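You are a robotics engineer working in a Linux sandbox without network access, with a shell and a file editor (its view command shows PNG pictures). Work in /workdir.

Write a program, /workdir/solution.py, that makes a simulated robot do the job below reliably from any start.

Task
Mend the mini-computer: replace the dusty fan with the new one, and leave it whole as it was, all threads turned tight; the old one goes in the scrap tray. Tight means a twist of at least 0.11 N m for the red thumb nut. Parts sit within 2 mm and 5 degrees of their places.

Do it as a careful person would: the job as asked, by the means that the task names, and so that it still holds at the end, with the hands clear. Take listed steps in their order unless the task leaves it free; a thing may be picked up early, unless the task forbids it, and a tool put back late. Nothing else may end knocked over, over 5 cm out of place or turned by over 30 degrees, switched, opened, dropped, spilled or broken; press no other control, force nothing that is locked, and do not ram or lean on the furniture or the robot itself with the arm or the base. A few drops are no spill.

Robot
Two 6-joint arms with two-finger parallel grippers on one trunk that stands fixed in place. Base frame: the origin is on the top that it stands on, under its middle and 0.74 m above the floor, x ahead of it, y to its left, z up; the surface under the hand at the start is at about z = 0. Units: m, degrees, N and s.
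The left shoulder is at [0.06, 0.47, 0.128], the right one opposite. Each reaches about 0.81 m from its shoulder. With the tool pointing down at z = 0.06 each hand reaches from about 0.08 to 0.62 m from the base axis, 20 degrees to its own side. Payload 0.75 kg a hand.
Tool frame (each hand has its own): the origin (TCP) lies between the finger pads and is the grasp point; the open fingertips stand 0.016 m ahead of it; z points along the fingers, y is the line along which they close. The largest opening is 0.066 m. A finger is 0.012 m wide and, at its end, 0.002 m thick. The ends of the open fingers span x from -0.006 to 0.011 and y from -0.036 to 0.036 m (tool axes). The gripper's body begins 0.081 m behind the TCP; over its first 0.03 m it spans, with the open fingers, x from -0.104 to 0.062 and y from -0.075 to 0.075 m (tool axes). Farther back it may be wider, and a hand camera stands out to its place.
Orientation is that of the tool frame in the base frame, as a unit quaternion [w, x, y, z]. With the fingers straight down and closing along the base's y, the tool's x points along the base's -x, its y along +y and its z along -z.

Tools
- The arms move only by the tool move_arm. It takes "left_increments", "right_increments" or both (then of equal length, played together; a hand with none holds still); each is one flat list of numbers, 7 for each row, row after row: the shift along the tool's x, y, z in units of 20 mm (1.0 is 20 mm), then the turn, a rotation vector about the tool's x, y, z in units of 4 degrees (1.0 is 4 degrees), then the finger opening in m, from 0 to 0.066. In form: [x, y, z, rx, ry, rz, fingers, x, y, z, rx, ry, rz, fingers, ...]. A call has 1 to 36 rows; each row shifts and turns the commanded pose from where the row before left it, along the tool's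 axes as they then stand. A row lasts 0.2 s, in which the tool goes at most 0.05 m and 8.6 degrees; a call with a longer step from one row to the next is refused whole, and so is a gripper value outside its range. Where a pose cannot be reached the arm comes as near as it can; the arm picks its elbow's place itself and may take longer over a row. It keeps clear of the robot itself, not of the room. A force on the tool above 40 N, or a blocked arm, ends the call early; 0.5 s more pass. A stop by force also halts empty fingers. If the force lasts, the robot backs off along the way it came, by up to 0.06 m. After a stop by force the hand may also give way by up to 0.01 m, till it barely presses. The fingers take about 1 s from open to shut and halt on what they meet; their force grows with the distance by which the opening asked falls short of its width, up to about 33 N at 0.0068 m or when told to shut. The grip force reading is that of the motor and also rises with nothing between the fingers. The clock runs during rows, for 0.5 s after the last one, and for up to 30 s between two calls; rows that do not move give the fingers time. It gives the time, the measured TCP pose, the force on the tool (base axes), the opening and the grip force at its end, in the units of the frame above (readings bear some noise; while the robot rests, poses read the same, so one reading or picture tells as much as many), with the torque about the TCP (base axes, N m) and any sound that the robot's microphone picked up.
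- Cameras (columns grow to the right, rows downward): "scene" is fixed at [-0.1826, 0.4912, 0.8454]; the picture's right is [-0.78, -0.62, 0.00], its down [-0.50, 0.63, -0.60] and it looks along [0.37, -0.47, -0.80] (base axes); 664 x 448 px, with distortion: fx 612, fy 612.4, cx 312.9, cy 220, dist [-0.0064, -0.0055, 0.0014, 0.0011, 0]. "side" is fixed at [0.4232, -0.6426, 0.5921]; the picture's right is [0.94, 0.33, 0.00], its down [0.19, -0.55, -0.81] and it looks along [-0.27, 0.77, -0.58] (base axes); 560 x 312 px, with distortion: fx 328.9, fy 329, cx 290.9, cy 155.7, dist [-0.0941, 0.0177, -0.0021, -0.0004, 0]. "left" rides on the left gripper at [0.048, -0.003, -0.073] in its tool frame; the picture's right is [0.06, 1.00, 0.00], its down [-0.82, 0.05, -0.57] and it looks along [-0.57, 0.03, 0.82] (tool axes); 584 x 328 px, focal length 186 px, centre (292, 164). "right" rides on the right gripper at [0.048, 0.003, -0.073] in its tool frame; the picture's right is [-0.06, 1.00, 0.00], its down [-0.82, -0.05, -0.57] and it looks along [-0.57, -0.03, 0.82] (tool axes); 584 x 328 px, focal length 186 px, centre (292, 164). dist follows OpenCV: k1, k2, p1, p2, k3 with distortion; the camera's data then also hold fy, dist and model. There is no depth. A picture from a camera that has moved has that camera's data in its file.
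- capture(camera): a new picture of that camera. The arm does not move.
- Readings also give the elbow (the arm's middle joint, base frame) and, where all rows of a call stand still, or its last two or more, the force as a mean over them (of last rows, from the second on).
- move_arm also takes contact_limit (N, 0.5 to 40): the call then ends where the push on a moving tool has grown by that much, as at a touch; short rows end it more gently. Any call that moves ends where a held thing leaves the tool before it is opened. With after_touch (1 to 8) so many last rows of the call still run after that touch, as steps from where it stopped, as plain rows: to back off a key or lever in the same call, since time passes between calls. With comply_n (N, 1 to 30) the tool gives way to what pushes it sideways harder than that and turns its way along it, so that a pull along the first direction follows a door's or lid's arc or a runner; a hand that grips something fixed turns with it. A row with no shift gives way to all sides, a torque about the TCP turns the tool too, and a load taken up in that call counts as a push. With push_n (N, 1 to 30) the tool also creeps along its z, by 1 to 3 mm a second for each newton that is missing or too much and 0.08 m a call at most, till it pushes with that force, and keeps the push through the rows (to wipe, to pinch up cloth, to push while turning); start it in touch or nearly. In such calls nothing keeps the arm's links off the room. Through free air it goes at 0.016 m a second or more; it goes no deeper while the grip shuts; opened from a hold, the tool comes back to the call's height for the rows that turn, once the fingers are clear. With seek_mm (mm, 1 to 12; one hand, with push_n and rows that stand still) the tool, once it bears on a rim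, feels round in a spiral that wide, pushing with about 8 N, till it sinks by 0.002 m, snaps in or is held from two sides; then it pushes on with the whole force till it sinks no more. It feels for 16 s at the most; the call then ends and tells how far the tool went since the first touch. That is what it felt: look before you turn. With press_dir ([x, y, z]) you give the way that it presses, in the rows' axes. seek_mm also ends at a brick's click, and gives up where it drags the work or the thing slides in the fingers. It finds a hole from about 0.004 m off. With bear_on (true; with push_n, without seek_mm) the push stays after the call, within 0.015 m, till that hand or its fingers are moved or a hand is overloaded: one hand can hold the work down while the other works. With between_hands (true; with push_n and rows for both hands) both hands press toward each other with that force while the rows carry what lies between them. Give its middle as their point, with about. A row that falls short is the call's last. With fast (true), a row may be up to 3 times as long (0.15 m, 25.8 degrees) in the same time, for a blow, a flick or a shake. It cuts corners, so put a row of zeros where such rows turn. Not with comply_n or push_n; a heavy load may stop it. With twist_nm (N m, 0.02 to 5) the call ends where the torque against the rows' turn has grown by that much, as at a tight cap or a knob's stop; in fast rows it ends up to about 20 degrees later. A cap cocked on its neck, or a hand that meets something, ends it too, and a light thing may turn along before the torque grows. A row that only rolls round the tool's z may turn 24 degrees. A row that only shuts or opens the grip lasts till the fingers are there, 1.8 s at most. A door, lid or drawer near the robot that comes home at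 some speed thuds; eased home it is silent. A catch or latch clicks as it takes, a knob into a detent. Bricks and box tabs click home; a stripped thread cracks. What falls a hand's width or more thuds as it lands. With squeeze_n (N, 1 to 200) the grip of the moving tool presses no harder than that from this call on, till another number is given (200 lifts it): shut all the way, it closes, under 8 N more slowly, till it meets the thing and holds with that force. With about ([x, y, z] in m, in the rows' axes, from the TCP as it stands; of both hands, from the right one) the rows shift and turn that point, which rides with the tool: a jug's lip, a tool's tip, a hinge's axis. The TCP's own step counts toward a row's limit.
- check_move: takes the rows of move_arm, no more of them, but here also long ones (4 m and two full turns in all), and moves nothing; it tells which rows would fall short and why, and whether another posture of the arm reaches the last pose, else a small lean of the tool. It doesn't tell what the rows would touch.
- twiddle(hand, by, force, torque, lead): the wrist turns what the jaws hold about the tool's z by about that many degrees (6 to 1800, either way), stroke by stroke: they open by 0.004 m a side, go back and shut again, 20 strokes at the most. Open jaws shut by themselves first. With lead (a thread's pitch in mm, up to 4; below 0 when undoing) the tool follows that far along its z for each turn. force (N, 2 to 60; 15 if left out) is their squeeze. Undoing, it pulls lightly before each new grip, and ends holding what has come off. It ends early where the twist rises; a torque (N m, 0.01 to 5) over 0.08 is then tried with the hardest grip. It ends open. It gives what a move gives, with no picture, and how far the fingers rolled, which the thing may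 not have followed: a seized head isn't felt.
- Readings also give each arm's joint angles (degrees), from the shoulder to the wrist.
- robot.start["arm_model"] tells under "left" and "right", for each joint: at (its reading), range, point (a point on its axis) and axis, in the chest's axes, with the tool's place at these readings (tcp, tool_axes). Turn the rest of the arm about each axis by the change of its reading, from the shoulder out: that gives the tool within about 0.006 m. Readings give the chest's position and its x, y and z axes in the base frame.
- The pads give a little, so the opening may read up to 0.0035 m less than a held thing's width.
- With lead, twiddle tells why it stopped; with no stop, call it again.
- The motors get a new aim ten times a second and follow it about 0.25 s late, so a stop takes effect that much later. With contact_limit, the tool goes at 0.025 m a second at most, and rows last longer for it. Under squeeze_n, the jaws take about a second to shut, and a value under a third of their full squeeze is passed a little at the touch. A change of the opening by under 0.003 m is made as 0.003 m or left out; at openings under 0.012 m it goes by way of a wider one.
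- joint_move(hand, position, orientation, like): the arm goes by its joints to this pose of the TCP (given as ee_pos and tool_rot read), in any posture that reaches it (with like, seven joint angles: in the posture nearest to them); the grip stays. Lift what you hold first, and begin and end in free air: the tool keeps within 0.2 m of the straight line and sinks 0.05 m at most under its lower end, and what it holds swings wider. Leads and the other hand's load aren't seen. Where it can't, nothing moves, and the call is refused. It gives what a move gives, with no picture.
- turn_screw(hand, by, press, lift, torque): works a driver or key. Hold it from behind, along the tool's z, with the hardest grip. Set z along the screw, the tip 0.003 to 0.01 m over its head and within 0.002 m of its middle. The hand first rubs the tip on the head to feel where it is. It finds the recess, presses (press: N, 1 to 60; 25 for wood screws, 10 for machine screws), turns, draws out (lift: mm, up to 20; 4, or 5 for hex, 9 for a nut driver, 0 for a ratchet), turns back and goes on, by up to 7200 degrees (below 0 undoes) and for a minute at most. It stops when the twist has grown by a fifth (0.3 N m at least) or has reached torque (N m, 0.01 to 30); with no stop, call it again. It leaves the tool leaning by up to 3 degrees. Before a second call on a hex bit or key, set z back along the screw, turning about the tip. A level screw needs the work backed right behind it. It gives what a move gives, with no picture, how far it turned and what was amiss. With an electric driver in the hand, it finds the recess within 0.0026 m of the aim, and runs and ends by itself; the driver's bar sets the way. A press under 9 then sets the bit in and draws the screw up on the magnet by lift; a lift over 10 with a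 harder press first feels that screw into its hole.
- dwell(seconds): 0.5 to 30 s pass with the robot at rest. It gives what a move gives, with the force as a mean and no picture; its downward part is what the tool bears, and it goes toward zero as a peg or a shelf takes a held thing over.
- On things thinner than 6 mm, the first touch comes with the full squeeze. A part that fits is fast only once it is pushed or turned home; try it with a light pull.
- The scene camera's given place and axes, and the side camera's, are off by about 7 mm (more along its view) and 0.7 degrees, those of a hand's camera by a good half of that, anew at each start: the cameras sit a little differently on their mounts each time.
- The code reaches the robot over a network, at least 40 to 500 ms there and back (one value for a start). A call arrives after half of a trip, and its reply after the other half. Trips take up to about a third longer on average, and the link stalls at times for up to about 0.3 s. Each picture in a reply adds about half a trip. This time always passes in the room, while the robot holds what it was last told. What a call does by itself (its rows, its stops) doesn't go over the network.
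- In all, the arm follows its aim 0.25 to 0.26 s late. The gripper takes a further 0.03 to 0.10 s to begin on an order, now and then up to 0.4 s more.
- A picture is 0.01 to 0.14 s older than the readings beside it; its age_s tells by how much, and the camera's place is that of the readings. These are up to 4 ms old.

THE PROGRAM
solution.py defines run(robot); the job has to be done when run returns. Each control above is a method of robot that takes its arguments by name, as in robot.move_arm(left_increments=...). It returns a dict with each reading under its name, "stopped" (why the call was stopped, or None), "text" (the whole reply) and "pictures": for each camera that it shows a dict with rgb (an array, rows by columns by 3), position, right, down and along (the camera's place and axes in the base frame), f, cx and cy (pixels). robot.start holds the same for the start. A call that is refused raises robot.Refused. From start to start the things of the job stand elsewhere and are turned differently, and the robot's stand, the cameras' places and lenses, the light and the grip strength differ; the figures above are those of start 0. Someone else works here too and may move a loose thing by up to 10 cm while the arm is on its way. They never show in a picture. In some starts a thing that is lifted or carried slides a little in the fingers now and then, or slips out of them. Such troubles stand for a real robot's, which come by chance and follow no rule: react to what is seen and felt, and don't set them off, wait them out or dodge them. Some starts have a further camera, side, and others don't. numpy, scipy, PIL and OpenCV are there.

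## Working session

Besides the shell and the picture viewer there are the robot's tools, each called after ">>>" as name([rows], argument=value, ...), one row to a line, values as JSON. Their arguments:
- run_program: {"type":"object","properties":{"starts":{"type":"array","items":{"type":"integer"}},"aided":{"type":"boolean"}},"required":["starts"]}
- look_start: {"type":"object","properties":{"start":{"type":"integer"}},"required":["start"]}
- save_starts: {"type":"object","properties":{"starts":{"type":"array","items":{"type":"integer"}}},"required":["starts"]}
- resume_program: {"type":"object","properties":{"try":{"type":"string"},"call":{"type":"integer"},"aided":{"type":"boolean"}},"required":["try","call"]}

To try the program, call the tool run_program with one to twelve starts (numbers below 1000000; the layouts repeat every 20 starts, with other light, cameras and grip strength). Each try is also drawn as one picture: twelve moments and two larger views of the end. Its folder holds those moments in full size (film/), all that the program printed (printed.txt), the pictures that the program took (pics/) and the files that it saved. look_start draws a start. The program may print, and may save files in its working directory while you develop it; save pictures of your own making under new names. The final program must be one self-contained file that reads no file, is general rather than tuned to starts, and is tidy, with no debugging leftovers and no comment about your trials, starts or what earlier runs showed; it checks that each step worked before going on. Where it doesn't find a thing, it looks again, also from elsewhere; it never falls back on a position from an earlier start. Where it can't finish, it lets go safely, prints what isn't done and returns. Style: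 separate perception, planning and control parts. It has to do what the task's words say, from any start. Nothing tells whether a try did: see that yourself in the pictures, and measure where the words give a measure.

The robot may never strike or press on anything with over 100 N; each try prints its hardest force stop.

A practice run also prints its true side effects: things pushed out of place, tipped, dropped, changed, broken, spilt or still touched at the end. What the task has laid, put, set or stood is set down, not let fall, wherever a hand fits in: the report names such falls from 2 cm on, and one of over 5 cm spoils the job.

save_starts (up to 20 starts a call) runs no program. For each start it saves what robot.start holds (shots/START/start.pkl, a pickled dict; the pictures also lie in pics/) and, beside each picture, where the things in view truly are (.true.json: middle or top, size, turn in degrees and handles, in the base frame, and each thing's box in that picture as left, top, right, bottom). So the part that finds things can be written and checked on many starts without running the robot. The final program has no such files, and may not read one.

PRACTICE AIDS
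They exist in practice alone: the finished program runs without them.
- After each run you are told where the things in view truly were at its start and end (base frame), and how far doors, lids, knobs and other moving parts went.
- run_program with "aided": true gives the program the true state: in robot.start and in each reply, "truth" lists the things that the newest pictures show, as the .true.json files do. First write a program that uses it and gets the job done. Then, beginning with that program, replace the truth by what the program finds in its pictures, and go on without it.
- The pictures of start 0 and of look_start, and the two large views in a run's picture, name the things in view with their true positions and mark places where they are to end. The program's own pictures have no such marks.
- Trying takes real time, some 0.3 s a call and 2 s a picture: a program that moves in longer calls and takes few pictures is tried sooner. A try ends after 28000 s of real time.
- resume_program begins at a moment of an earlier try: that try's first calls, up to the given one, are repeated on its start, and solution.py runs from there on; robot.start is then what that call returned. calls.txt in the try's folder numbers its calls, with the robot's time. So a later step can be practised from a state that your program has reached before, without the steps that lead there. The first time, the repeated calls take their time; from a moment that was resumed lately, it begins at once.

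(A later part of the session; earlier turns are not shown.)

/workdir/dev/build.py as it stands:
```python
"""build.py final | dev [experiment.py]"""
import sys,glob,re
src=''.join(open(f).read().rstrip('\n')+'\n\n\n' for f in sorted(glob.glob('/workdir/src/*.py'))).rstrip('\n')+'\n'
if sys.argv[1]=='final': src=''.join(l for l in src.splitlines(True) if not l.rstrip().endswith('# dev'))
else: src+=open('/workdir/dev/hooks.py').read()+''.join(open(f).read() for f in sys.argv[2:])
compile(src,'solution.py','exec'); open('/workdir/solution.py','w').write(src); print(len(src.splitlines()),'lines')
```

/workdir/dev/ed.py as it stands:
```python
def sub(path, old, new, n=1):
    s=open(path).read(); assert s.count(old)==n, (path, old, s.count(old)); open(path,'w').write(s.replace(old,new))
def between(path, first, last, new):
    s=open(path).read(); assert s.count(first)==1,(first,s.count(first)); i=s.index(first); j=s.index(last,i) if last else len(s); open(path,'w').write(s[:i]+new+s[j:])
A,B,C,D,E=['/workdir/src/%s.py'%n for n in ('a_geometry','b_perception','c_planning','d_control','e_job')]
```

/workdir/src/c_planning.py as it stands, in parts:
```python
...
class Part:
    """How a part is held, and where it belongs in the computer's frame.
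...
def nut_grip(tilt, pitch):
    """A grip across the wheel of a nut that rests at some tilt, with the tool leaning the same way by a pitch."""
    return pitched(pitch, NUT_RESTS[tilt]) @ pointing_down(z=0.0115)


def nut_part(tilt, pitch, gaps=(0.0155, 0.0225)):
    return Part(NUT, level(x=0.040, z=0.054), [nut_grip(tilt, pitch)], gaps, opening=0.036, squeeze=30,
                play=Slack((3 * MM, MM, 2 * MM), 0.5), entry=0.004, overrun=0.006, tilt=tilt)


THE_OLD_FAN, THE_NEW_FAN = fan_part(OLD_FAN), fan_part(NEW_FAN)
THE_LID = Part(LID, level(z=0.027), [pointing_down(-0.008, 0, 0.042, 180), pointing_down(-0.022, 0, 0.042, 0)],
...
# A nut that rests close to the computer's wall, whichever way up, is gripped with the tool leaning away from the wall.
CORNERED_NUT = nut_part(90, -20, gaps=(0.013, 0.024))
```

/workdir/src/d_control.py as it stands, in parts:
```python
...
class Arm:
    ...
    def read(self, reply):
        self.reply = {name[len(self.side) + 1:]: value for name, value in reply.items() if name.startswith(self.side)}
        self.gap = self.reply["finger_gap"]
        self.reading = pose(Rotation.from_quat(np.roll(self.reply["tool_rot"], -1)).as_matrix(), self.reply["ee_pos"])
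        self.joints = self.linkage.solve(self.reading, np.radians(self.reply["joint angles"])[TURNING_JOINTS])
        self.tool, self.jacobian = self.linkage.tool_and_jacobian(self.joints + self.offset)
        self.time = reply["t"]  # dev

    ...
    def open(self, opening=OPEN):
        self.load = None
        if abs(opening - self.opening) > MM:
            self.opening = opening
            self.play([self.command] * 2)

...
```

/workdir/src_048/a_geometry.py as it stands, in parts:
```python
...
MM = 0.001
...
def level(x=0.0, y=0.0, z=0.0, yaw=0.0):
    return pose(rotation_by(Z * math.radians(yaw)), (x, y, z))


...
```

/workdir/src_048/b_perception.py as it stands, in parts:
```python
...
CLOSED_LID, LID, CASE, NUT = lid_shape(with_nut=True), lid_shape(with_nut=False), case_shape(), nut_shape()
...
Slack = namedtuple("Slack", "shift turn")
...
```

```bash
cd /workdir && NUT=1 python3 dev/mock.py 104 | awk '/moved thumb/{f=1} f' | cut -c1-170 | head -50
```

```text
199 moved thumb nut to (191 -130) tilt 38 yaw -109
200 find nut <191 -130 0 y-109 t0> 38
201 SETBACK the thumb nut rests in another way than expected
202 === setback139
203 go 1 [184.586 -68.209 140.   ] err [-0.     0.001 -0.    -0.004 -0.001  0.   ] fz [0.7] 
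204 hand for thumb nut [-90.   5.] [-90.   5.]
205 go 1 [324.005 417.192 200.   ] err [ 0. -0.  0.  0.  0. -0.] fz [0.7] 
206 SETBACK the right arm cannot reach there
207 === setback143
208 hand for thumb nut [-90.   5.] [-90.   5.]
209 SETBACK the right arm cannot reach there
210 === setback144
211 hand for thumb nut [-90.   5.] [-90.   5.]
212 SETBACK the right arm cannot reach there
213 === setback145
214 hand for thumb nut [-90.   5.] [-90.   5.]
215 SETBACK the right arm cannot reach there
216 === setback146
217 hand for thumb nut [-90.   5.] [-90.   5.]
218 SETBACK the right arm cannot reach there
219 === setback147
220 hand for thumb nut [-90.   5.] [-90.   5.]
221 SETBACK the right arm cannot reach there
222 === setback148
223 hand for thumb nut [-90.   5.] [-90.   5.]
224 SETBACK the right arm cannot reach there
225 === setback149
226 hand for thumb nut [-90.   5.] [-90.   5.]
227 SETBACK the right arm cannot reach there
228 === setback150
229 hand for thumb nut [-90.   5.] [-90.   5.]
230 SETBACK the right arm cannot reach there
231 === setback151
232 hand for thumb nut [-90.   5.] [-90.   5.]
233 SETBACK the right arm cannot reach there
234 === setback152
235 hand for thumb nut [-90.   5.] [-90.   5.]
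236 SETBACK the right arm cannot reach there
237 === setback153
(104, False, 'room 0.081 case (221 76 85) leaf (531 -42 -3) scrap (249 303 -67) fan (234 -272 -14) moved thumb nut to (191 -130) tilt 38 yaw -109', {}, ['put_nut_on: the 
```

```bash
cd /workdir && python3 - <<'E'
exec(open('/workdir/dev/ed.py').read())
between(C,"def nut_part(tilt","THE_OLD_FAN, THE_NEW_FAN =",'''def nut_part(tilt, pitch, gaps=(0.0155, 0.0235)):
    """The nut at some tilt; on its side it may also be gripped a little askew, where the wrist cannot roll so far."""
    grips = [level(yaw=skew) @ nut_grip(tilt, pitch) for skew in ((0, 20, -20) if tilt % 180 else (0,))]
    return Part(NUT, level(x=0.040, z=0.054), grips, gaps, opening=0.036, squeeze=30,
                play=Slack((3 * MM, MM, 2 * MM), 0.5), entry=0.004, overrun=0.006, tilt=tilt)


''')
sub(C,"gaps=(0.013, 0.024))","gaps=(0.013, 0.0235))")
E
time NUT=1 python3 dev/mock.py 100 180
```

```text
132 ok room 0.079 ROUND case (150 85 3) leaf (-247 -82 176) scrap (61 -194 96) fan (-121 182 -119) moved thumb nut to (329 124) tilt 0 yaw -80 side {'leaflet': (np.float64(0.032), 'fit_new_fan', (np.float64(-124.0), np.float64(176.0), np.float64(37.0)))} 
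done 80 of 80 with hits 2 setbacks 64 cpu 9.709362196922303
real	6m29.545s
user	12m47.035s
sys	0m3.296s
```

```bash
cd /workdir && python3 dev/build.py final && awk 'length>120' solution.py; grep -n "note(\|checkpoint\|_STATE\|# dev" solution.py; cp solution.py final_048.py; rm -rf src_048; cp -r src src_048; md5sum solution.py
```

```text
1746 lines
bd45dbdd6656143161f062182b124fa9  solution.py
```

>>> run_program(starts=[100,112,113,114,115,116,117,118,119,120,121,122])

```text
start 100: the program ran to its end; ended at 819 s after 449 calls; force stops 0; side effects: none; picture: runs/048_start100/film.png
truly, at the start (base frame, m): mini-computer middle [0.189, 0.007, 0.029], turned -31.0 degrees; new fan middle [0.368, -0.213, 0.014], turned -68.0 degrees; finned lid middle [0.189, 0.007, 0.046], turned -31.0 degrees; red thumb nut middle [0.223, -0.014, 0.058], turned -31.0 degrees; scrap top [0.265, 0.32, 0.004], turned -103.0 degrees; new parts tray middle [0.292, -0.18, 0.008], turned -76.0 degrees; mini-computer leaflet middle [0.52, 0.062, 0.133], turned -89.0 degrees; scrap tray middle [0.265, 0.32, 0.014], turned -103.0 degrees
truly, at the end (base frame, m): mini-computer middle [0.186, 0.018, 0.029], turned -28.0 degrees; finned lid middle [0.186, 0.019, 0.046], turned -28.0 degrees; red thumb nut middle [0.221, 0.0, 0.058], turned 139.0 degrees; dusty fan middle [0.26, 0.323, 0.01], turned -13.0 degrees; scrap top [0.265, 0.32, 0.004], turned -103.0 degrees; scrap tray middle [0.265, 0.32, 0.014], turned -103.0 degrees; new parts tray middle [0.292, -0.18, 0.008], turned -76.0 degrees; mended phone middle [0.218, -0.75, 0.008], turned -84.0 degrees; mini-computer leaflet middle [0.527, 0.068, 0.133], turned -87.0 degrees
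Done: the new fan is in, the lid is on, the thumb nut is tight and the dusty fan is in the scrap tray.

start 112: the program ran to its end; ended at 660 s after 403 calls; force stops 0; side effects: none; picture: runs/048_start112/film.png
truly, at the start (base frame, m): mini-computer middle [0.212, -0.065, 0.029], turned -115.0 degrees; new fan middle [0.312, -0.225, 0.019], turned -108.0 degrees; finned lid middle [0.212, -0.065, 0.046], turned -115.0 degrees; red thumb nut middle [0.195, -0.101, 0.058], turned -115.0 degrees; scrap top [0.33, 0.245, 0.004], turned -83.0 degrees; new parts tray middle [0.329, -0.255, 0.008], turned -64.0 degrees; mini-computer leaflet middle [0.572, -0.064, 0.133], turned -90.0 degrees; scrap tray middle [0.33, 0.245, 0.014], turned -83.0 degrees
truly, at the end (base frame, m): mini-computer middle [0.209, -0.057, 0.029], turned -119.0 degrees; finned lid middle [0.209, -0.057, 0.046], turned -119.0 degrees; red thumb nut middle [0.19, -0.092, 0.058], turned 16.0 degrees; dusty fan middle [0.328, 0.248, 0.01], turned 7.0 degrees; scrap top [0.33, 0.245, 0.004], turned -83.0 degrees; new parts tray middle [0.329, -0.255, 0.008], turned -64.0 degrees; scrap tray middle [0.33, 0.245, 0.014], turned -83.0 degrees; mini-computer leaflet middle [0.572, -0.064, 0.133], turned -90.0 degrees
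Done: the new fan is in, the lid is on, the thumb nut is tight and the dusty fan is in the scrap tray.

start 113: the program ran to its end; ended at 706 s after 454 calls; force stops 0; side effects: none; picture: runs/048_start113/film.png
truly, at the start (base frame, m): mini-computer middle [0.226, 0.022, 0.029], turned -83.0 degrees; new fan middle [0.171, -0.312, 0.019], turned 128.0 degrees; finned lid middle [0.226, 0.022, 0.046], turned -83.0 degrees; red thumb nut middle [0.23, -0.018, 0.058], turned -83.0 degrees; scrap top [0.169, 0.227, 0.004], turned -107.0 degrees; mini-computer leaflet middle [0.422, 0.005, 0.133], turned -88.0 degrees; scrap tray middle [0.169, 0.227, 0.014], turned -107.0 degrees; new parts tray middle [0.203, -0.306, 0.008], turned -65.0 degrees
truly, at the end (base frame, m): mini-computer middle [0.225, 0.022, 0.029], turned -84.0 degrees; new fan middle [0.223, 0.038, 0.029], turned -173.0 degrees; finned lid middle [0.225, 0.022, 0.046], turned -84.0 degrees; red thumb nut middle [0.23, -0.018, 0.058], turned 68.0 degrees; dusty fan middle [0.169, 0.23, 0.01], turned -17.0 degrees; scrap top [0.169, 0.227, 0.004], turned -107.0 degrees; new parts tray middle [0.203, -0.306, 0.008], turned -65.0 degrees; scrap tray middle [0.169, 0.227, 0.014], turned -107.0 degrees; mini-computer leaflet middle [0.422, 0.005, 0.133], turned -88.0 degrees
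Done: the new fan is in, the lid is on, the thumb nut is tight and the dusty fan is in the scrap tray.

start 114: the program ran to its end; ended at 849 s after 456 calls; force stops 0; side effects: none; picture: runs/048_start114/film.png
truly, at the start (base frame, m): mini-computer middle [0.213, 0.081, 0.029], turned -150.0 degrees; new fan middle [0.371, -0.234, 0.014], turned -69.0 degrees; finned lid middle [0.213, 0.081, 0.046], turned -150.0 degrees; red thumb nut middle [0.178, 0.061, 0.058], turned -150.0 degrees; scrap top [0.304, 0.326, 0.004], turned -109.0 degrees; mini-computer leaflet middle [0.518, 0.086, 0.133], turned -93.0 degrees; new parts tray middle [0.311, -0.191, 0.008], turned -112.0 degrees; scrap tray middle [0.304, 0.326, 0.014], turned -109.0 degrees
truly, at the end (base frame, m): mini-computer middle [0.208, 0.083, 0.029], turned -153.0 degrees; finned lid middle [0.208, 0.083, 0.046], turned -153.0 degrees; red thumb nut middle [0.172, 0.065, 0.058], turned -1.0 degrees; dusty fan middle [0.303, 0.328, 0.01], turned -19.0 degrees; scrap top [0.304, 0.326, 0.004], turned -109.0 degrees; scrap tray middle [0.304, 0.326, 0.014], turned -109.0 degrees; new parts tray middle [0.311, -0.191, 0.008], turned -112.0 degrees; mended phone middle [0.218, -0.75, 0.008], turned -84.0 degrees; mini-computer leaflet middle [0.518, 0.086, 0.133], turned -93.0 degrees
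put_lid_on: the lid has moved
Done: the new fan is in, the lid is on, the thumb nut is tight and the dusty fan is in the scrap tray.

start 115: the program ran to its end; ended at 689 s after 441 calls; force stops 0; side effects: none; picture: runs/048_start115/film.png
truly, at the start (base frame, m): mini-computer middle [0.25, -0.038, 0.029], turned -87.0 degrees; new fan middle [0.217, -0.267, 0.015], turned -103.0 degrees; finned lid middle [0.25, -0.038, 0.046], turned -87.0 degrees; red thumb nut middle [0.252, -0.078, 0.058], turned -87.0 degrees; scrap top [0.252, 0.31, 0.004], turned -101.0 degrees; mini-computer leaflet middle [0.449, 0.049, 0.133], turned -90.0 degrees; new parts tray middle [0.258, -0.264, 0.008], turned -82.0 degrees; scrap tray middle [0.252, 0.31, 0.014], turned -101.0 degrees
truly, at the end (base frame, m): mini-computer middle [0.25, -0.035, 0.029], turned -87.0 degrees; new fan middle [0.249, -0.02, 0.029], turned 3.0 degrees; finned lid middle [0.249, -0.035, 0.046], turned -87.0 degrees; red thumb nut middle [0.252, -0.075, 0.058], turned 163.0 degrees; dusty fan middle [0.249, 0.312, 0.01], turned -11.0 degrees; scrap top [0.252, 0.31, 0.004], turned -101.0 degrees; scrap tray middle [0.252, 0.31, 0.014], turned -101.0 degrees; new parts tray middle [0.259, -0.264, 0.008], turned -83.0 degrees; mini-computer leaflet middle [0.449, 0.049, 0.133], turned -90.0 degrees
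Done: the new fan is in, the lid is on, the thumb nut is tight and the dusty fan is in the scrap tray.

start 116: the program ran to its end; ended at 721 s after 394 calls; force stops 0; side effects: none; picture: runs/048_start116/film.png
truly, at the start (base frame, m): mini-computer middle [0.176, 0.037, 0.029], turned -163.0 degrees; new fan middle [0.267, -0.252, 0.014], turned 10.0 degrees; finned lid middle [0.176, 0.037, 0.046], turned -163.0 degrees; red thumb nut middle [0.138, 0.025, 0.058], turned -163.0 degrees; scrap top [0.295, 0.319, 0.004], turned -95.0 degrees; mini-computer leaflet middle [0.512, 0.014, 0.133], turned -89.0 degrees; new parts tray middle [0.33, -0.181, 0.008], turned -87.0 degrees; scrap tray middle [0.295, 0.319, 0.014], turned -95.0 degrees
truly, at the end (base frame, m): mini-computer middle [0.175, 0.038, 0.029], turned -164.0 degrees; new fan middle [0.19, 0.043, 0.029], turned 16.0 degrees; finned lid middle [0.175, 0.038, 0.046], turned -164.0 degrees; red thumb nut middle [0.136, 0.028, 0.058], turned -4.0 degrees; dusty fan middle [0.292, 0.321, 0.01], turned -5.0 degrees; scrap top [0.295, 0.319, 0.004], turned -95.0 degrees; scrap tray middle [0.295, 0.319, 0.014], turned -95.0 degrees; new parts tray middle [0.33, -0.181, 0.008], turned -87.0 degrees
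Done: the new fan is in, the lid is on, the thumb nut is tight and the dusty fan is in the scrap tray.

start 117: the program ran to its end; ended at 796 s after 446 calls; force stops 0; side effects: none; picture: runs/048_start117/film.png
truly, at the start (base frame, m): mini-computer middle [0.189, 0.041, 0.029], turned -143.0 degrees; new fan middle [0.356, -0.316, 0.016], turned -156.0 degrees; finned lid middle [0.189, 0.041, 0.046], turned -143.0 degrees; red thumb nut middle [0.157, 0.017, 0.058], turned -143.0 degrees; scrap top [0.341, 0.287, 0.004], turned -74.0 degrees; scrap tray middle [0.341, 0.287, 0.014], turned -74.0 degrees; mini-computer leaflet middle [0.523, -0.074, 0.133], turned -92.0 degrees; new parts tray middle [0.305, -0.269, 0.008], turned -85.0 degrees
truly, at the end (base frame, m): mini-computer middle [0.188, 0.04, 0.029], turned -143.0 degrees; new fan middle [0.201, 0.05, 0.029], turned 127.0 degrees; finned lid middle [0.188, 0.041, 0.046], turned -143.0 degrees; red thumb nut middle [0.156, 0.016, 0.058], turned 38.0 degrees; dusty fan middle [0.338, 0.29, 0.01], turned 16.0 degrees; scrap top [0.341, 0.287, 0.004], turned -74.0 degrees; scrap tray middle [0.341, 0.287, 0.014], turned -74.0 degrees; new parts tray middle [0.305, -0.269, 0.008], turned -85.0 degrees; mini-computer leaflet middle [0.523, -0.074, 0.133], turned -92.0 degrees; mended phone middle [0.218, -0.8, 0.008], turned -84.0 degrees
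Done: the new fan is in, the lid is on, the thumb nut is tight and the dusty fan is in the scrap tray.

start 118: the program ran to its end; ended at 931 s after 467 calls; force stops 0; side effects: none; picture: runs/048_start118/film.png
truly, at the start (base frame, m): mini-computer middle [0.155, 0.007, 0.029], turned -80.0 degrees; new fan middle [0.263, -0.26, 0.016], turned -42.0 degrees; finned lid middle [0.155, 0.007, 0.046], turned -80.0 degrees; red thumb nut middle [0.162, -0.032, 0.058], turned -80.0 degrees; scrap top [0.287, 0.295, 0.004], turned -122.0 degrees; new parts tray middle [0.304, -0.216, 0.008], turned -95.0 degrees; mini-computer leaflet middle [0.518, -0.036, 0.133], turned -90.0 degrees; scrap tray middle [0.287, 0.295, 0.014], turned -122.0 degrees
truly, at the end (base frame, m): mini-computer middle [0.152, 0.01, 0.029], turned -82.0 degrees; finned lid middle [0.152, 0.009, 0.046], turned -82.0 degrees; red thumb nut middle [0.158, -0.03, 0.058], turned -144.0 degrees; dusty fan middle [0.283, 0.296, 0.01], turned -33.0 degrees; scrap top [0.287, 0.295, 0.004], turned -122.0 degrees; scrap tray middle [0.287, 0.295, 0.014], turned -122.0 degrees; new parts tray middle [0.304, -0.216, 0.008], turned -95.0 degrees; mended phone middle [0.218, -0.75, 0.008], turned -84.0 degrees; mini-computer leaflet middle [0.518, -0.036, 0.133], turned -90.0 degrees
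put_nut_on: the thumb nut did not go on
Done: the new fan is in, the lid is on, the thumb nut is tight and the dusty fan is in the scrap tray.

start 119: the program ran to its end; ended at 684 s after 427 calls; force stops 0; side effects: none; picture: runs/048_start119/film.png
truly, at the start (base frame, m): mini-computer middle [0.241, -0.045, 0.029], turned -71.0 degrees; new fan middle [0.368, -0.152, 0.013], turned -158.0 degrees; finned lid middle [0.241, -0.045, 0.046], turned -71.0 degrees; red thumb nut middle [0.255, -0.083, 0.058], turned -71.0 degrees; scrap top [0.258, 0.323, 0.004], turned -76.0 degrees; mini-computer leaflet middle [0.529, -0.003, 0.133], turned -89.0 degrees; new parts tray middle [0.321, -0.225, 0.008], turned -89.0 degrees; scrap tray middle [0.258, 0.323, 0.014], turned -76.0 degrees
truly, at the end (base frame, m): mini-computer middle [0.241, -0.045, 0.029], turned -73.0 degrees; new fan middle [0.236, -0.03, 0.029], turned -163.0 degrees; finned lid middle [0.241, -0.045, 0.046], turned -72.0 degrees; red thumb nut middle [0.253, -0.083, 0.058], turned 133.0 degrees; dusty fan middle [0.253, 0.325, 0.01], turned 14.0 degrees; scrap top [0.258, 0.323, 0.004], turned -76.0 degrees; scrap tray middle [0.258, 0.323, 0.014], turned -76.0 degrees; new parts tray middle [0.321, -0.225, 0.008], turned -89.0 degrees; mended phone middle [0.218, -0.75, 0.008], turned -84.0 degrees
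Done: the new fan is in, the lid is on, the thumb nut is tight and the dusty fan is in the scrap tray.

start 120: the program ran to its end; ended at 650 s after 414 calls; force stops 0; side effects: none; picture: runs/048_start120/film.png
truly, at the start (base frame, m): mini-computer middle [0.189, 0.007, 0.029], turned -31.0 degrees; new fan middle [0.368, -0.213, 0.014], turned -68.0 degrees; finned lid middle [0.189, 0.007, 0.046], turned -31.0 degrees; red thumb nut middle [0.223, -0.014, 0.058], turned -31.0 degrees; scrap top [0.265, 0.32, 0.004], turned -103.0 degrees; new parts tray middle [0.292, -0.18, 0.008], turned -76.0 degrees; mini-computer leaflet middle [0.52, 0.062, 0.133], turned -89.0 degrees; scrap tray middle [0.265, 0.32, 0.014], turned -103.0 degrees
truly, at the end (base frame, m): mini-computer middle [0.187, 0.013, 0.029], turned -30.0 degrees; new fan middle [0.173, 0.02, 0.029], turned 60.0 degrees; finned lid middle [0.187, 0.013, 0.046], turned -30.0 degrees; red thumb nut middle [0.222, -0.007, 0.058], turned 133.0 degrees; dusty fan middle [0.263, 0.322, 0.01], turned -12.0 degrees; scrap top [0.265, 0.32, 0.004], turned -103.0 degrees; scrap tray middle [0.265, 0.32, 0.014], turned -103.0 degrees; new parts tray middle [0.292, -0.18, 0.008], turned -76.0 degrees; mini-computer leaflet middle [0.526, 0.069, 0.133], turned -87.0 degrees
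Done: the new fan is in, the lid is on, the thumb nut is tight and the dusty fan is in the scrap tray.

start 121: the program ran to its end; ended at 782 s after 436 calls; force stops 0; side effects: none; picture: runs/048_start121/film.png
truly, at the start (base frame, m): mini-computer middle [0.196, -0.032, 0.029], turned -100.0 degrees; new fan middle [0.25, -0.27, 0.012], turned 98.0 degrees; finned lid middle [0.196, -0.032, 0.046], turned -100.0 degrees; red thumb nut middle [0.189, -0.072, 0.058], turned -100.0 degrees; scrap top [0.32, 0.33, 0.004], turned -77.0 degrees; new parts tray middle [0.255, -0.195, 0.008], turned -90.0 degrees; mini-computer leaflet middle [0.511, 0.006, 0.133], turned -91.0 degrees; scrap tray middle [0.32, 0.33, 0.014], turned -77.0 degrees
truly, at the end (base frame, m): mini-computer middle [0.195, -0.029, 0.029], turned -101.0 degrees; new fan middle [0.197, -0.014, 0.029], turned 169.0 degrees; finned lid middle [0.195, -0.03, 0.046], turned -101.0 degrees; red thumb nut middle [0.187, -0.069, 0.058], turned 87.0 degrees; dusty fan middle [0.315, 0.33, 0.01], turned 13.0 degrees; scrap top [0.32, 0.33, 0.004], turned -77.0 degrees; scrap tray middle [0.32, 0.33, 0.014], turned -77.0 degrees; new parts tray middle [0.255, -0.195, 0.008], turned -90.0 degrees
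fit_new_fan: the new fan is not where it was
put_lid_on: the right arm stopped short: stopped in row 6 (right hand): the held thing left the tool; the commanded pose is now the measured one
Done: the new fan is in, the lid is on, the thumb nut is tight and the dusty fan is in the scrap tray.

start 122: the program ran to its end; ended at 757 s after 418 calls; force stops 0; side effects: none; picture: runs/048_start122/film.png
truly, at the start (base frame, m): mini-computer middle [0.171, 0.123, 0.029], turned -15.0 degrees; new fan middle [0.285, -0.268, 0.013], turned -44.0 degrees; finned lid middle [0.171, 0.123, 0.046], turned -15.0 degrees; red thumb nut middle [0.21, 0.113, 0.058], turned -15.0 degrees; scrap top [0.251, 0.344, 0.004], turned -116.0 degrees; scrap tray middle [0.251, 0.344, 0.014], turned -116.0 degrees; mini-computer leaflet middle [0.514, 0.124, 0.133], turned -93.0 degrees; new parts tray middle [0.36, -0.211, 0.008], turned -97.0 degrees
truly, at the end (base frame, m): mini-computer middle [0.169, 0.13, 0.029], turned -12.0 degrees; new fan middle [0.153, 0.133, 0.029], turned -12.0 degrees; finned lid middle [0.169, 0.129, 0.046], turned -12.0 degrees; red thumb nut middle [0.208, 0.121, 0.058], turned 176.0 degrees; dusty fan middle [0.247, 0.346, 0.01], turned -26.0 degrees; scrap top [0.251, 0.344, 0.004], turned -116.0 degrees; scrap tray middle [0.251, 0.344, 0.014], turned -116.0 degrees; new parts tray middle [0.36, -0.211, 0.008], turned -97.0 degrees; mini-computer leaflet middle [0.514, 0.124, 0.133], turned -93.0 degrees; mended phone middle [0.218, -0.75, 0.008], turned -84.0 degrees
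Done: the new fan is in, the lid is on, the thumb nut is tight and the dusty fan is in the scrap tray.
```

View /workdir/runs/048_start121/film.png

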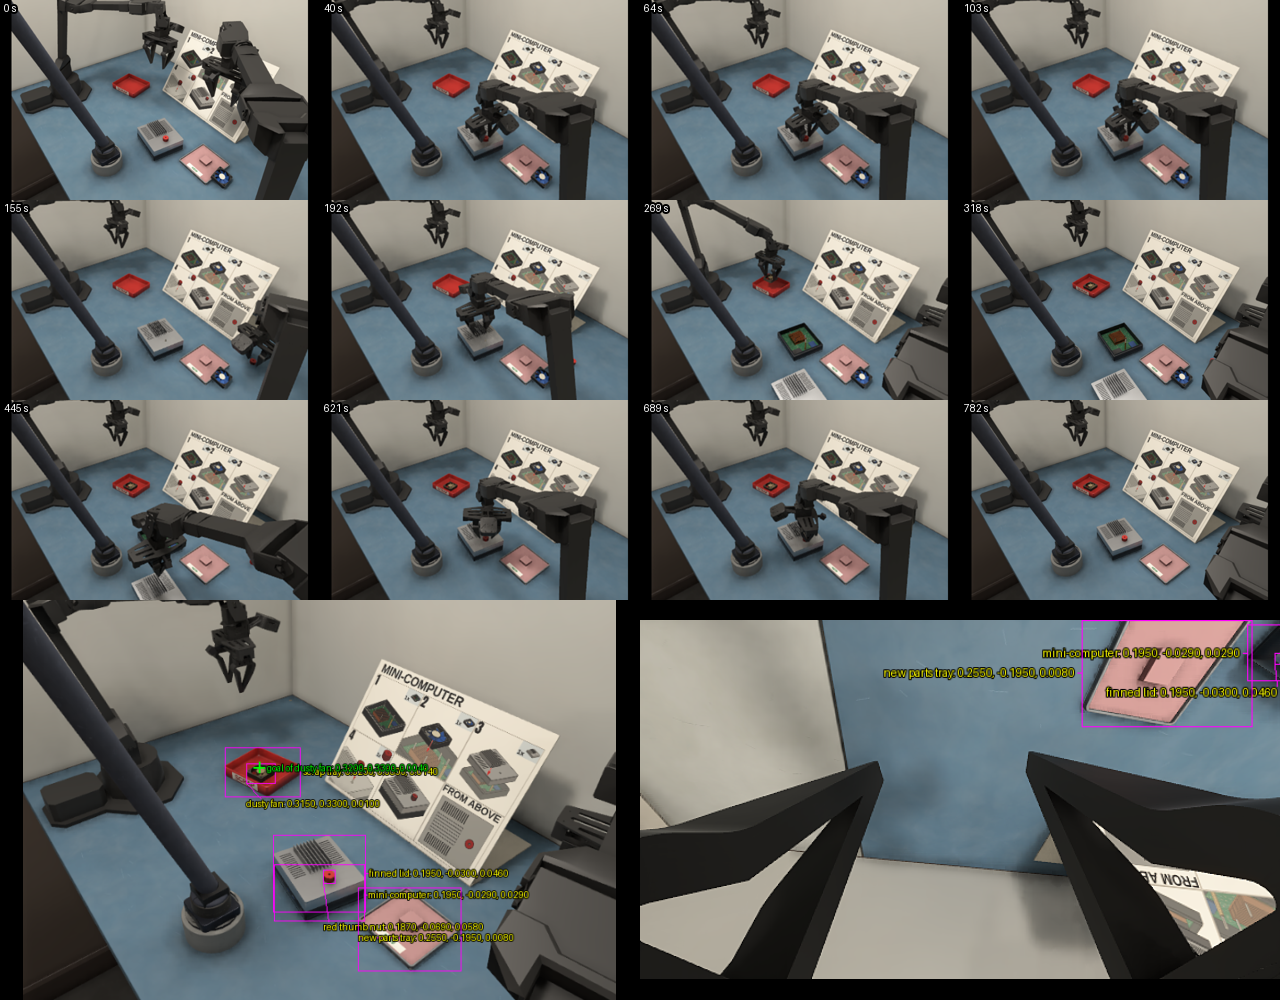

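```bash
cd /workdir && md5sum solution.py final_048.py; grep -n -i "left the tool\|thud\|crack" runs/048_start*/calls.txt | cut -c1-260 | head; tail -22 runs/048_start121/calls.txt | cut -c1-200
```

```text
bd45dbdd6656143161f062182b124fa9  solution.py
bd45dbdd6656143161f062182b124fa9  final_048.py
415 748.8 s move_arm
416 749.9 s move_arm
417 750.9 s move_arm
418 751.9 s move_arm
419 753.0 s move_arm
420 754.0 s move_arm
421 755.4 s move_arm
422 759.2 s move_arm
423 759.5 s capture
424 760.8 s move_arm
425 762.6 s move_arm
426 763.7 s move_arm
427 764.7 s move_arm
428 765.7 s move_arm
429 766.8 s move_arm
430 767.8 s move_arm
431 768.8 s move_arm
432 769.8 s move_arm
433 770.8 s move_arm
434 772.6 s move_arm
435 775.5 s move_arm
436 782.1 s move_arm
```

>>> run_program(starts=[123,124,125,126,127,128,129,130,131,132,133,134])

```text
start 123: the program ran to its end; ended at 724 s after 460 calls; force stops 0; side effects: none; picture: runs/049_start123/film.png
truly, at the start (base frame, m): mini-computer middle [0.133, 0.079, 0.029], turned -93.0 degrees; new fan middle [0.29, -0.259, 0.015], turned 89.0 degrees; finned lid middle [0.133, 0.079, 0.046], turned -93.0 degrees; red thumb nut middle [0.131, 0.039, 0.058], turned -93.0 degrees; scrap top [0.198, 0.283, 0.004], turned -90.0 degrees; mini-computer leaflet middle [0.425, 0.005, 0.133], turned -90.0 degrees; scrap tray middle [0.198, 0.283, 0.014], turned -90.0 degrees; new parts tray middle [0.244, -0.23, 0.008], turned -96.0 degrees
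truly, at the end (base frame, m): mini-computer middle [0.133, 0.08, 0.029], turned -93.0 degrees; new fan middle [0.134, 0.096, 0.029], turned 87.0 degrees; finned lid middle [0.133, 0.08, 0.046], turned -93.0 degrees; red thumb nut middle [0.131, 0.04, 0.058], turned 72.0 degrees; dusty fan middle [0.197, 0.287, 0.01], turned 1.0 degrees; scrap top [0.198, 0.283, 0.004], turned -90.0 degrees; scrap tray middle [0.198, 0.283, 0.014], turned -90.0 degrees; new parts tray middle [0.244, -0.23, 0.008], turned -96.0 degrees; mini-computer leaflet middle [0.425, 0.005, 0.133], turned -90.0 degrees; mended phone middle [0.118, -0.75, 0.008], turned -84.0 degrees
Done: the new fan is in, the lid is on, the thumb nut is tight and the dusty fan is in the scrap tray.

start 124: the program ran to its end; ended at 689 s after 413 calls; force stops 0; side effects: none; picture: runs/049_start124/film.png
truly, at the start (base frame, m): mini-computer middle [0.157, 0.041, 0.029], turned -74.0 degrees; new fan middle [0.195, -0.263, 0.014], turned 38.0 degrees; finned lid middle [0.157, 0.041, 0.046], turned -74.0 degrees; red thumb nut middle [0.168, 0.003, 0.058], turned -74.0 degrees; scrap top [0.268, 0.29, 0.004], turned -92.0 degrees; mini-computer leaflet middle [0.465, 0.049, 0.133], turned -86.0 degrees; scrap tray middle [0.268, 0.29, 0.014], turned -92.0 degrees; new parts tray middle [0.244, -0.184, 0.008], turned -77.0 degrees
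truly, at the end (base frame, m): mini-computer middle [0.154, 0.045, 0.029], turned -75.0 degrees; new fan middle [0.15, 0.06, 0.029], turned 105.0 degrees; finned lid middle [0.154, 0.045, 0.046], turned -75.0 degrees; red thumb nut middle [0.165, 0.006, 0.058], turned 102.0 degrees; dusty fan middle [0.265, 0.292, 0.01], turned 178.0 degrees; scrap top [0.268, 0.29, 0.004], turned -92.0 degrees; scrap tray middle [0.268, 0.29, 0.014], turned -92.0 degrees; new parts tray middle [0.244, -0.184, 0.008], turned -77.0 degrees; mended phone middle [0.168, -0.75, 0.008], turned -84.0 degrees; mini-computer leaflet middle [0.465, 0.049, 0.133], turned -86.0 degrees
Done: the new fan is in, the lid is on, the thumb nut is tight and the dusty fan is in the scrap tray.

start 125: the program ran to its end; ended at 722 s after 408 calls; force stops 0; side effects: none; picture: runs/049_start125/film.png
truly, at the start (base frame, m): mini-computer middle [0.19, -0.066, 0.029], turned -50.0 degrees; new fan middle [0.365, -0.25, 0.014], turned 122.0 degrees; finned lid middle [0.19, -0.066, 0.046], turned -50.0 degrees; red thumb nut middle [0.216, -0.096, 0.058], turned -50.0 degrees; scrap top [0.374, 0.223, 0.004], turned -96.0 degrees; mini-computer leaflet middle [0.563, 0.124, 0.133], turned -87.0 degrees; new parts tray middle [0.399, -0.236, 0.008], turned -66.0 degrees; scrap tray middle [0.374, 0.223, 0.014], turned -96.0 degrees
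truly, at the end (base frame, m): mini-computer middle [0.19, -0.068, 0.029], turned -52.0 degrees; new fan middle [0.18, -0.056, 0.029], turned -142.0 degrees; finned lid middle [0.19, -0.067, 0.046], turned -52.0 degrees; red thumb nut middle [0.215, -0.099, 0.058], turned 150.0 degrees; dusty fan middle [0.373, 0.224, 0.01], turned 173.0 degrees; scrap top [0.374, 0.223, 0.004], turned -96.0 degrees; new parts tray middle [0.399, -0.236, 0.008], turned -66.0 degrees; scrap tray middle [0.374, 0.223, 0.014], turned -96.0 degrees; mini-computer leaflet middle [0.563, 0.124, 0.133], turned -87.0 degrees; mended phone middle [0.268, -0.8, 0.008], turned -84.0 degrees
take_lid_off: the right arm stopped short: stopped in row 7 (right hand): the held thing left the tool; the commanded pose is now the measured one
Done: the new fan is in, the lid is on, the thumb nut is tight and the dusty fan is in the scrap tray.

start 126: the program ran to its end; ended at 995 s after 481 calls; force stops 0; side effects: none; picture: runs/049_start126/film.png
truly, at the start (base frame, m): mini-computer middle [0.156, -0.037, 0.029], turned -55.0 degrees; new fan middle [0.305, -0.32, 0.016], turned 66.0 degrees; finned lid middle [0.156, -0.037, 0.046], turned -55.0 degrees; red thumb nut middle [0.178, -0.07, 0.058], turned -55.0 degrees; scrap top [0.352, 0.31, 0.004], turned -96.0 degrees; new parts tray middle [0.354, -0.268, 0.008], turned -88.0 degrees; mini-computer leaflet middle [0.544, -0.036, 0.133], turned -89.0 degrees; scrap tray middle [0.352, 0.31, 0.014], turned -96.0 degrees
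truly, at the end (base frame, m): mini-computer middle [0.157, -0.038, 0.029], turned -56.0 degrees; new fan middle [0.149, -0.024, 0.029], turned -56.0 degrees; finned lid middle [0.157, -0.038, 0.046], turned -56.0 degrees; red thumb nut middle [0.18, -0.071, 0.058], turned -130.0 degrees; dusty fan middle [0.348, 0.31, 0.01], turned -6.0 degrees; scrap top [0.352, 0.31, 0.004], turned -96.0 degrees; scrap tray middle [0.352, 0.31, 0.014], turned -96.0 degrees; new parts tray middle [0.354, -0.268, 0.008], turned -88.0 degrees
put_nut_on: the thumb nut does not sit properly
Done: the new fan is in, the lid is on, the thumb nut is tight and the dusty fan is in the scrap tray.

start 127: the program ran to its end; ended at 1022 s after 493 calls; force stops 0; side effects: none; picture: runs/049_start127/film.png
truly, at the start (base frame, m): mini-computer middle [0.203, 0.014, 0.029], turned 61.0 degrees; new fan middle [0.093, 0.287, 0.013], turned 104.0 degrees; finned lid middle [0.203, 0.014, 0.046], turned 61.0 degrees; red thumb nut middle [0.223, 0.049, 0.058], turned 61.0 degrees; scrap top [0.04, -0.24, 0.004], turned 116.0 degrees; scrap tray middle [0.04, -0.24, 0.014], turned 116.0 degrees; new parts tray middle [0.017, 0.291, 0.008], turned 78.0 degrees
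truly, at the end (base frame, m): mini-computer middle [0.203, 0.016, 0.029], turned 63.0 degrees; finned lid middle [0.203, 0.015, 0.046], turned 63.0 degrees; red thumb nut middle [0.222, 0.051, 0.058], turned 7.0 degrees; dusty fan middle [0.041, -0.245, 0.01], turned 26.0 degrees; scrap top [0.04, -0.24, 0.004], turned 116.0 degrees; new parts tray middle [0.017, 0.291, 0.008], turned 78.0 degrees; scrap tray middle [0.04, -0.24, 0.014], turned 116.0 degrees
put_nut_on: the thumb nut does not sit properly
Done: the new fan is in, the lid is on, the thumb nut is tight and the dusty fan is in the scrap tray.

start 128: the program ran to its end; ended at 776 s after 462 calls; force stops 0; side effects: none; picture: runs/049_start128/film.png
truly, at the start (base frame, m): mini-computer middle [0.338, -0.018, 0.029], turned -98.0 degrees; new fan middle [0.37, -0.308, 0.019], turned 130.0 degrees; finned lid middle [0.338, -0.018, 0.046], turned -98.0 degrees; red thumb nut middle [0.332, -0.058, 0.058], turned -98.0 degrees; scrap top [0.337, 0.298, 0.004], turned -96.0 degrees; new parts tray middle [0.339, -0.27, 0.008], turned -102.0 degrees; scrap tray middle [0.337, 0.298, 0.014], turned -96.0 degrees; mini-computer leaflet middle [0.559, -0.021, 0.133], turned -89.0 degrees
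truly, at the end (base frame, m): mini-computer middle [0.334, -0.017, 0.029], turned -103.0 degrees; new fan middle [0.338, -0.001, 0.029], turned -103.0 degrees; finned lid middle [0.334, -0.017, 0.046], turned -103.0 degrees; red thumb nut middle [0.326, -0.056, 0.058], turned -19.0 degrees; dusty fan middle [0.335, 0.299, 0.01], turned -6.0 degrees; scrap top [0.337, 0.298, 0.004], turned -96.0 degrees; scrap tray middle [0.337, 0.298, 0.014], turned -96.0 degrees; new parts tray middle [0.339, -0.27, 0.008], turned -102.0 degrees
Done: the new fan is in, the lid is on, the thumb nut is tight and the dusty fan is in the scrap tray.

start 129: the program ran to its end; ended at 1067 s after 603 calls; force stops 0; side effects: none; picture: runs/049_start129/film.png
truly, at the start (base frame, m): mini-computer middle [0.366, 0.042, 0.029], turned -107.0 degrees; new fan middle [0.38, -0.293, 0.019], turned 75.0 degrees; finned lid middle [0.366, 0.042, 0.046], turned -107.0 degrees; red thumb nut middle [0.355, 0.004, 0.058], turned -107.0 degrees; scrap top [0.309, 0.262, 0.004], turned -88.0 degrees; mini-computer leaflet middle [0.558, -0.017, 0.133], turned -90.0 degrees; new parts tray middle [0.335, -0.282, 0.008], turned -65.0 degrees; scrap tray middle [0.309, 0.262, 0.014], turned -88.0 degrees
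truly, at the end (base frame, m): mini-computer middle [0.364, 0.043, 0.029], turned -110.0 degrees; new fan middle [0.37, 0.058, 0.029], turned -20.0 degrees; finned lid middle [0.364, 0.043, 0.046], turned -110.0 degrees; red thumb nut middle [0.35, 0.005, 0.058], turned 41.0 degrees; dusty fan middle [0.306, 0.263, 0.01], turned 1.0 degrees; scrap top [0.309, 0.262, 0.004], turned -88.0 degrees; new parts tray middle [0.335, -0.282, 0.008], turned -65.0 degrees; scrap tray middle [0.309, 0.262, 0.014], turned -88.0 degrees
put_lid_on: the lid does not go down to its seat
Done: the new fan is in, the lid is on, the thumb nut is tight and the dusty fan is in the scrap tray.

start 130: the program ran to its end; ended at 816 s after 469 calls; force stops 0; side effects: none; picture: runs/049_start130/film.png
truly, at the start (base frame, m): mini-computer middle [0.197, 0.087, 0.029], turned -89.0 degrees; new fan middle [0.252, -0.2, 0.012], turned 79.0 degrees; finned lid middle [0.197, 0.087, 0.046], turned -89.0 degrees; red thumb nut middle [0.197, 0.047, 0.058], turned -89.0 degrees; scrap top [0.236, 0.279, 0.004], turned -67.0 degrees; mini-computer leaflet middle [0.472, -0.025, 0.133], turned -93.0 degrees; scrap tray middle [0.236, 0.279, 0.014], turned -67.0 degrees; new parts tray middle [0.266, -0.283, 0.008], turned -101.0 degrees
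truly, at the end (base frame, m): mini-computer middle [0.196, 0.089, 0.029], turned -92.0 degrees; new fan middle [0.196, 0.105, 0.029], turned 88.0 degrees; finned lid middle [0.196, 0.089, 0.046], turned -92.0 degrees; red thumb nut middle [0.195, 0.049, 0.058], turned 128.0 degrees; dusty fan middle [0.232, 0.284, 0.01], turned 23.0 degrees; scrap top [0.236, 0.279, 0.004], turned -67.0 degrees; new parts tray middle [0.266, -0.283, 0.008], turned -101.0 degrees; scrap tray middle [0.236, 0.279, 0.014], turned -67.0 degrees; mini-computer leaflet middle [0.472, -0.025, 0.133], turned -93.0 degrees; mended phone middle [0.168, -0.8, 0.008], turned -84.0 degrees
take_lid_off: the left arm stopped short: stopped in row 9 (left hand): the held thing left the tool; the commanded pose is now the measured one
Done: the new fan is in, the lid is on, the thumb nut is tight and the dusty fan is in the scrap tray.

start 131: the program ran to its end; ended at 790 s after 443 calls; force stops 0; side effects: none; picture: runs/049_start131/film.png
truly, at the start (base frame, m): mini-computer middle [0.341, 0.072, 0.029], turned -78.0 degrees; new fan middle [0.357, -0.305, 0.019], turned 80.0 degrees; finned lid middle [0.341, 0.072, 0.046], turned -78.0 degrees; red thumb nut middle [0.349, 0.033, 0.058], turned -78.0 degrees; scrap top [0.34, 0.277, 0.004], turned -85.0 degrees; mini-computer leaflet middle [0.569, -0.016, 0.133], turned -93.0 degrees; new parts tray middle [0.373, -0.275, 0.008], turned -88.0 degrees; scrap tray middle [0.34, 0.277, 0.014], turned -85.0 degrees
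truly, at the end (base frame, m): mini-computer middle [0.338, 0.073, 0.029], turned -81.0 degrees; new fan middle [0.335, 0.089, 0.029], turned 99.0 degrees; finned lid middle [0.338, 0.074, 0.046], turned -81.0 degrees; red thumb nut middle [0.344, 0.034, 0.058], turned 63.0 degrees; dusty fan middle [0.337, 0.28, 0.01], turned 5.0 degrees; scrap top [0.34, 0.276, 0.004], turned -85.0 degrees; scrap tray middle [0.34, 0.276, 0.014], turned -85.0 degrees; new parts tray middle [0.373, -0.275, 0.008], turned -88.0 degrees; mended phone middle [0.268, -0.8, 0.008], turned -84.0 degrees
Done: the new fan is in, the lid is on, the thumb nut is tight and the dusty fan is in the scrap tray.

start 132: the program ran to its end; ended at 819 s after 456 calls; force stops 0; side effects: none; picture: runs/049_start132/film.png
truly, at the start (base frame, m): mini-computer middle [0.212, -0.065, 0.029], turned -115.0 degrees; new fan middle [0.312, -0.225, 0.019], turned -108.0 degrees; finned lid middle [0.212, -0.065, 0.046], turned -115.0 degrees; red thumb nut middle [0.195, -0.101, 0.058], turned -115.0 degrees; scrap top [0.33, 0.245, 0.004], turned -83.0 degrees; scrap tray middle [0.33, 0.245, 0.014], turned -83.0 degrees; mini-computer leaflet middle [0.572, -0.064, 0.133], turned -90.0 degrees; new parts tray middle [0.329, -0.255, 0.008], turned -64.0 degrees
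truly, at the end (base frame, m): mini-computer middle [0.211, -0.062, 0.029], turned -117.0 degrees; new fan middle [0.217, -0.048, 0.029], turned -117.0 degrees; finned lid middle [0.21, -0.061, 0.046], turned -117.0 degrees; red thumb nut middle [0.193, -0.097, 0.058], turned -137.0 degrees; dusty fan middle [0.33, 0.248, 0.01], turned 7.0 degrees; scrap top [0.33, 0.245, 0.004], turned -83.0 degrees; new parts tray middle [0.329, -0.255, 0.008], turned -64.0 degrees; scrap tray middle [0.33, 0.245, 0.014], turned -83.0 degrees; mini-computer leaflet middle [0.572, -0.064, 0.133], turned -90.0 degrees
put_nut_on: the thumb nut rests in another way than expected
Done: the new fan is in, the lid is on, the thumb nut is tight and the dusty fan is in the scrap tray.

start 133: the program ran to its end; ended at 823 s after 471 calls; force stops 0; side effects: none; picture: runs/049_start133/film.png
truly, at the start (base frame, m): mini-computer middle [0.226, 0.022, 0.029], turned -83.0 degrees; new fan middle [0.171, -0.312, 0.019], turned 128.0 degrees; finned lid middle [0.226, 0.022, 0.046], turned -83.0 degrees; red thumb nut middle [0.23, -0.018, 0.058], turned -83.0 degrees; scrap top [0.169, 0.227, 0.004], turned -107.0 degrees; mini-computer leaflet middle [0.422, 0.005, 0.133], turned -88.0 degrees; scrap tray middle [0.169, 0.227, 0.014], turned -107.0 degrees; new parts tray middle [0.203, -0.306, 0.008], turned -65.0 degrees
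truly, at the end (base frame, m): mini-computer middle [0.225, 0.022, 0.029], turned -84.0 degrees; new fan middle [0.223, 0.039, 0.029], turned -173.0 degrees; finned lid middle [0.224, 0.023, 0.046], turned -84.0 degrees; red thumb nut middle [0.229, -0.017, 0.058], turned 117.0 degrees; dusty fan middle [0.166, 0.232, 0.01], turned -17.0 degrees; scrap top [0.169, 0.227, 0.004], turned -107.0 degrees; new parts tray middle [0.203, -0.306, 0.008], turned -65.0 degrees; scrap tray middle [0.169, 0.227, 0.014], turned -107.0 degrees; mini-computer leaflet middle [0.423, 0.005, 0.133], turned -89.0 degrees
Done: the new fan is in, the lid is on, the thumb nut is tight and the dusty fan is in the scrap tray.

start 134: the program ran to its end; ended at 846 s after 504 calls; force stops 0; side effects: none; picture: runs/049_start134/film.png
truly, at the start (base frame, m): mini-computer middle [0.213, 0.081, 0.029], turned -150.0 degrees; new fan middle [0.371, -0.234, 0.014], turned -69.0 degrees; finned lid middle [0.213, 0.081, 0.046], turned -150.0 degrees; red thumb nut middle [0.178, 0.061, 0.058], turned -150.0 degrees; scrap top [0.304, 0.326, 0.004], turned -109.0 degrees; scrap tray middle [0.304, 0.326, 0.014], turned -109.0 degrees; mini-computer leaflet middle [0.518, 0.086, 0.133], turned -93.0 degrees; new parts tray middle [0.311, -0.191, 0.008], turned -112.0 degrees
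truly, at the end (base frame, m): mini-computer middle [0.208, 0.084, 0.029], turned -153.0 degrees; new fan middle [0.222, 0.091, 0.029], turned -153.0 degrees; finned lid middle [0.207, 0.083, 0.046], turned -153.0 degrees; red thumb nut middle [0.172, 0.066, 0.058], turned -24.0 degrees; dusty fan middle [0.301, 0.328, 0.01], turned -19.0 degrees; scrap top [0.304, 0.326, 0.004], turned -109.0 degrees; scrap tray middle [0.304, 0.326, 0.014], turned -109.0 degrees; new parts tray middle [0.311, -0.191, 0.008], turned -112.0 degrees; mended phone middle [0.218, -0.75, 0.008], turned -84.0 degrees; mini-computer leaflet middle [0.518, 0.086, 0.133], turned -93.0 degrees
put_lid_on: the lid does not go down to its seat
put_lid_on: the left arm stopped short: stopped in row 10 (left hand): the held thing left the tool; the commanded pose is now the measured one
Done: the new fan is in, the lid is on, the thumb nut is tight and the dusty fan is in the scrap tray.
```

```bash
cd /workdir && md5sum solution.py final_048.py && wc -l solution.py && python3 -c "import ast;ast.parse(open('solution.py').read());print('ok')" && grep -nE "open\(|truth|pickle|imwrite|imread|np\.load|np\.save" solution.py; ls runs | tail -30; for s in 125 130 134 132; do echo "== $s"; cat runs/04*_start$s/printed.txt | tail -25; done
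```

```text
bd45dbdd6656143161f062182b124fa9  solution.py
bd45dbdd6656143161f062182b124fa9  final_048.py
1746 solution.py
ok
1167:    def open(self, opening=OPEN):
1407:        arm.open(part.opening)
1417:        arm.open()
1443:        arm.open(min(Arm.OPEN, part.gaps[1] + 0.0115))
1563:        arm.open(THE_NUT.opening)
1610:            arm.open()
1683:        arm.open(THE_NUT.opening)
047_start28
047_start29
047_start31
047_start34
047_start37
047_start39
048_start100
048_start112
048_start113
048_start114
048_start115
048_start116
048_start117
048_start118
048_start119
048_start120
048_start121
048_start122
049_start123
049_start124
049_start125
049_start126
049_start127
049_start128
049_start129
049_start130
049_start131
049_start132
049_start133
049_start134
== 125
take_lid_off: the right arm stopped short: stopped in row 7 (right hand): the held thing left the tool; the commanded pose is now the measured one
Done: the new fan is in, the lid is on, the thumb nut is tight and the dusty fan is in the scrap tray.
== 130
take_lid_off: the left arm stopped short: stopped in row 9 (left hand): the held thing left the tool; the commanded pose is now the measured one
Done: the new fan is in, the lid is on, the thumb nut is tight and the dusty fan is in the scrap tray.
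== 134
put_lid_on: the lid does not go down to its seat
put_lid_on: the left arm stopped short: stopped in row 10 (left hand): the held thing left the tool; the commanded pose is now the measured one
Done: the new fan is in, the lid is on, the thumb nut is tight and the dusty fan is in the scrap tray.
== 132
put_nut_on: the thumb nut rests in another way than expected
Done: the new fan is in, the lid is on, the thumb nut is tight and the dusty fan is in the scrap tray.
```

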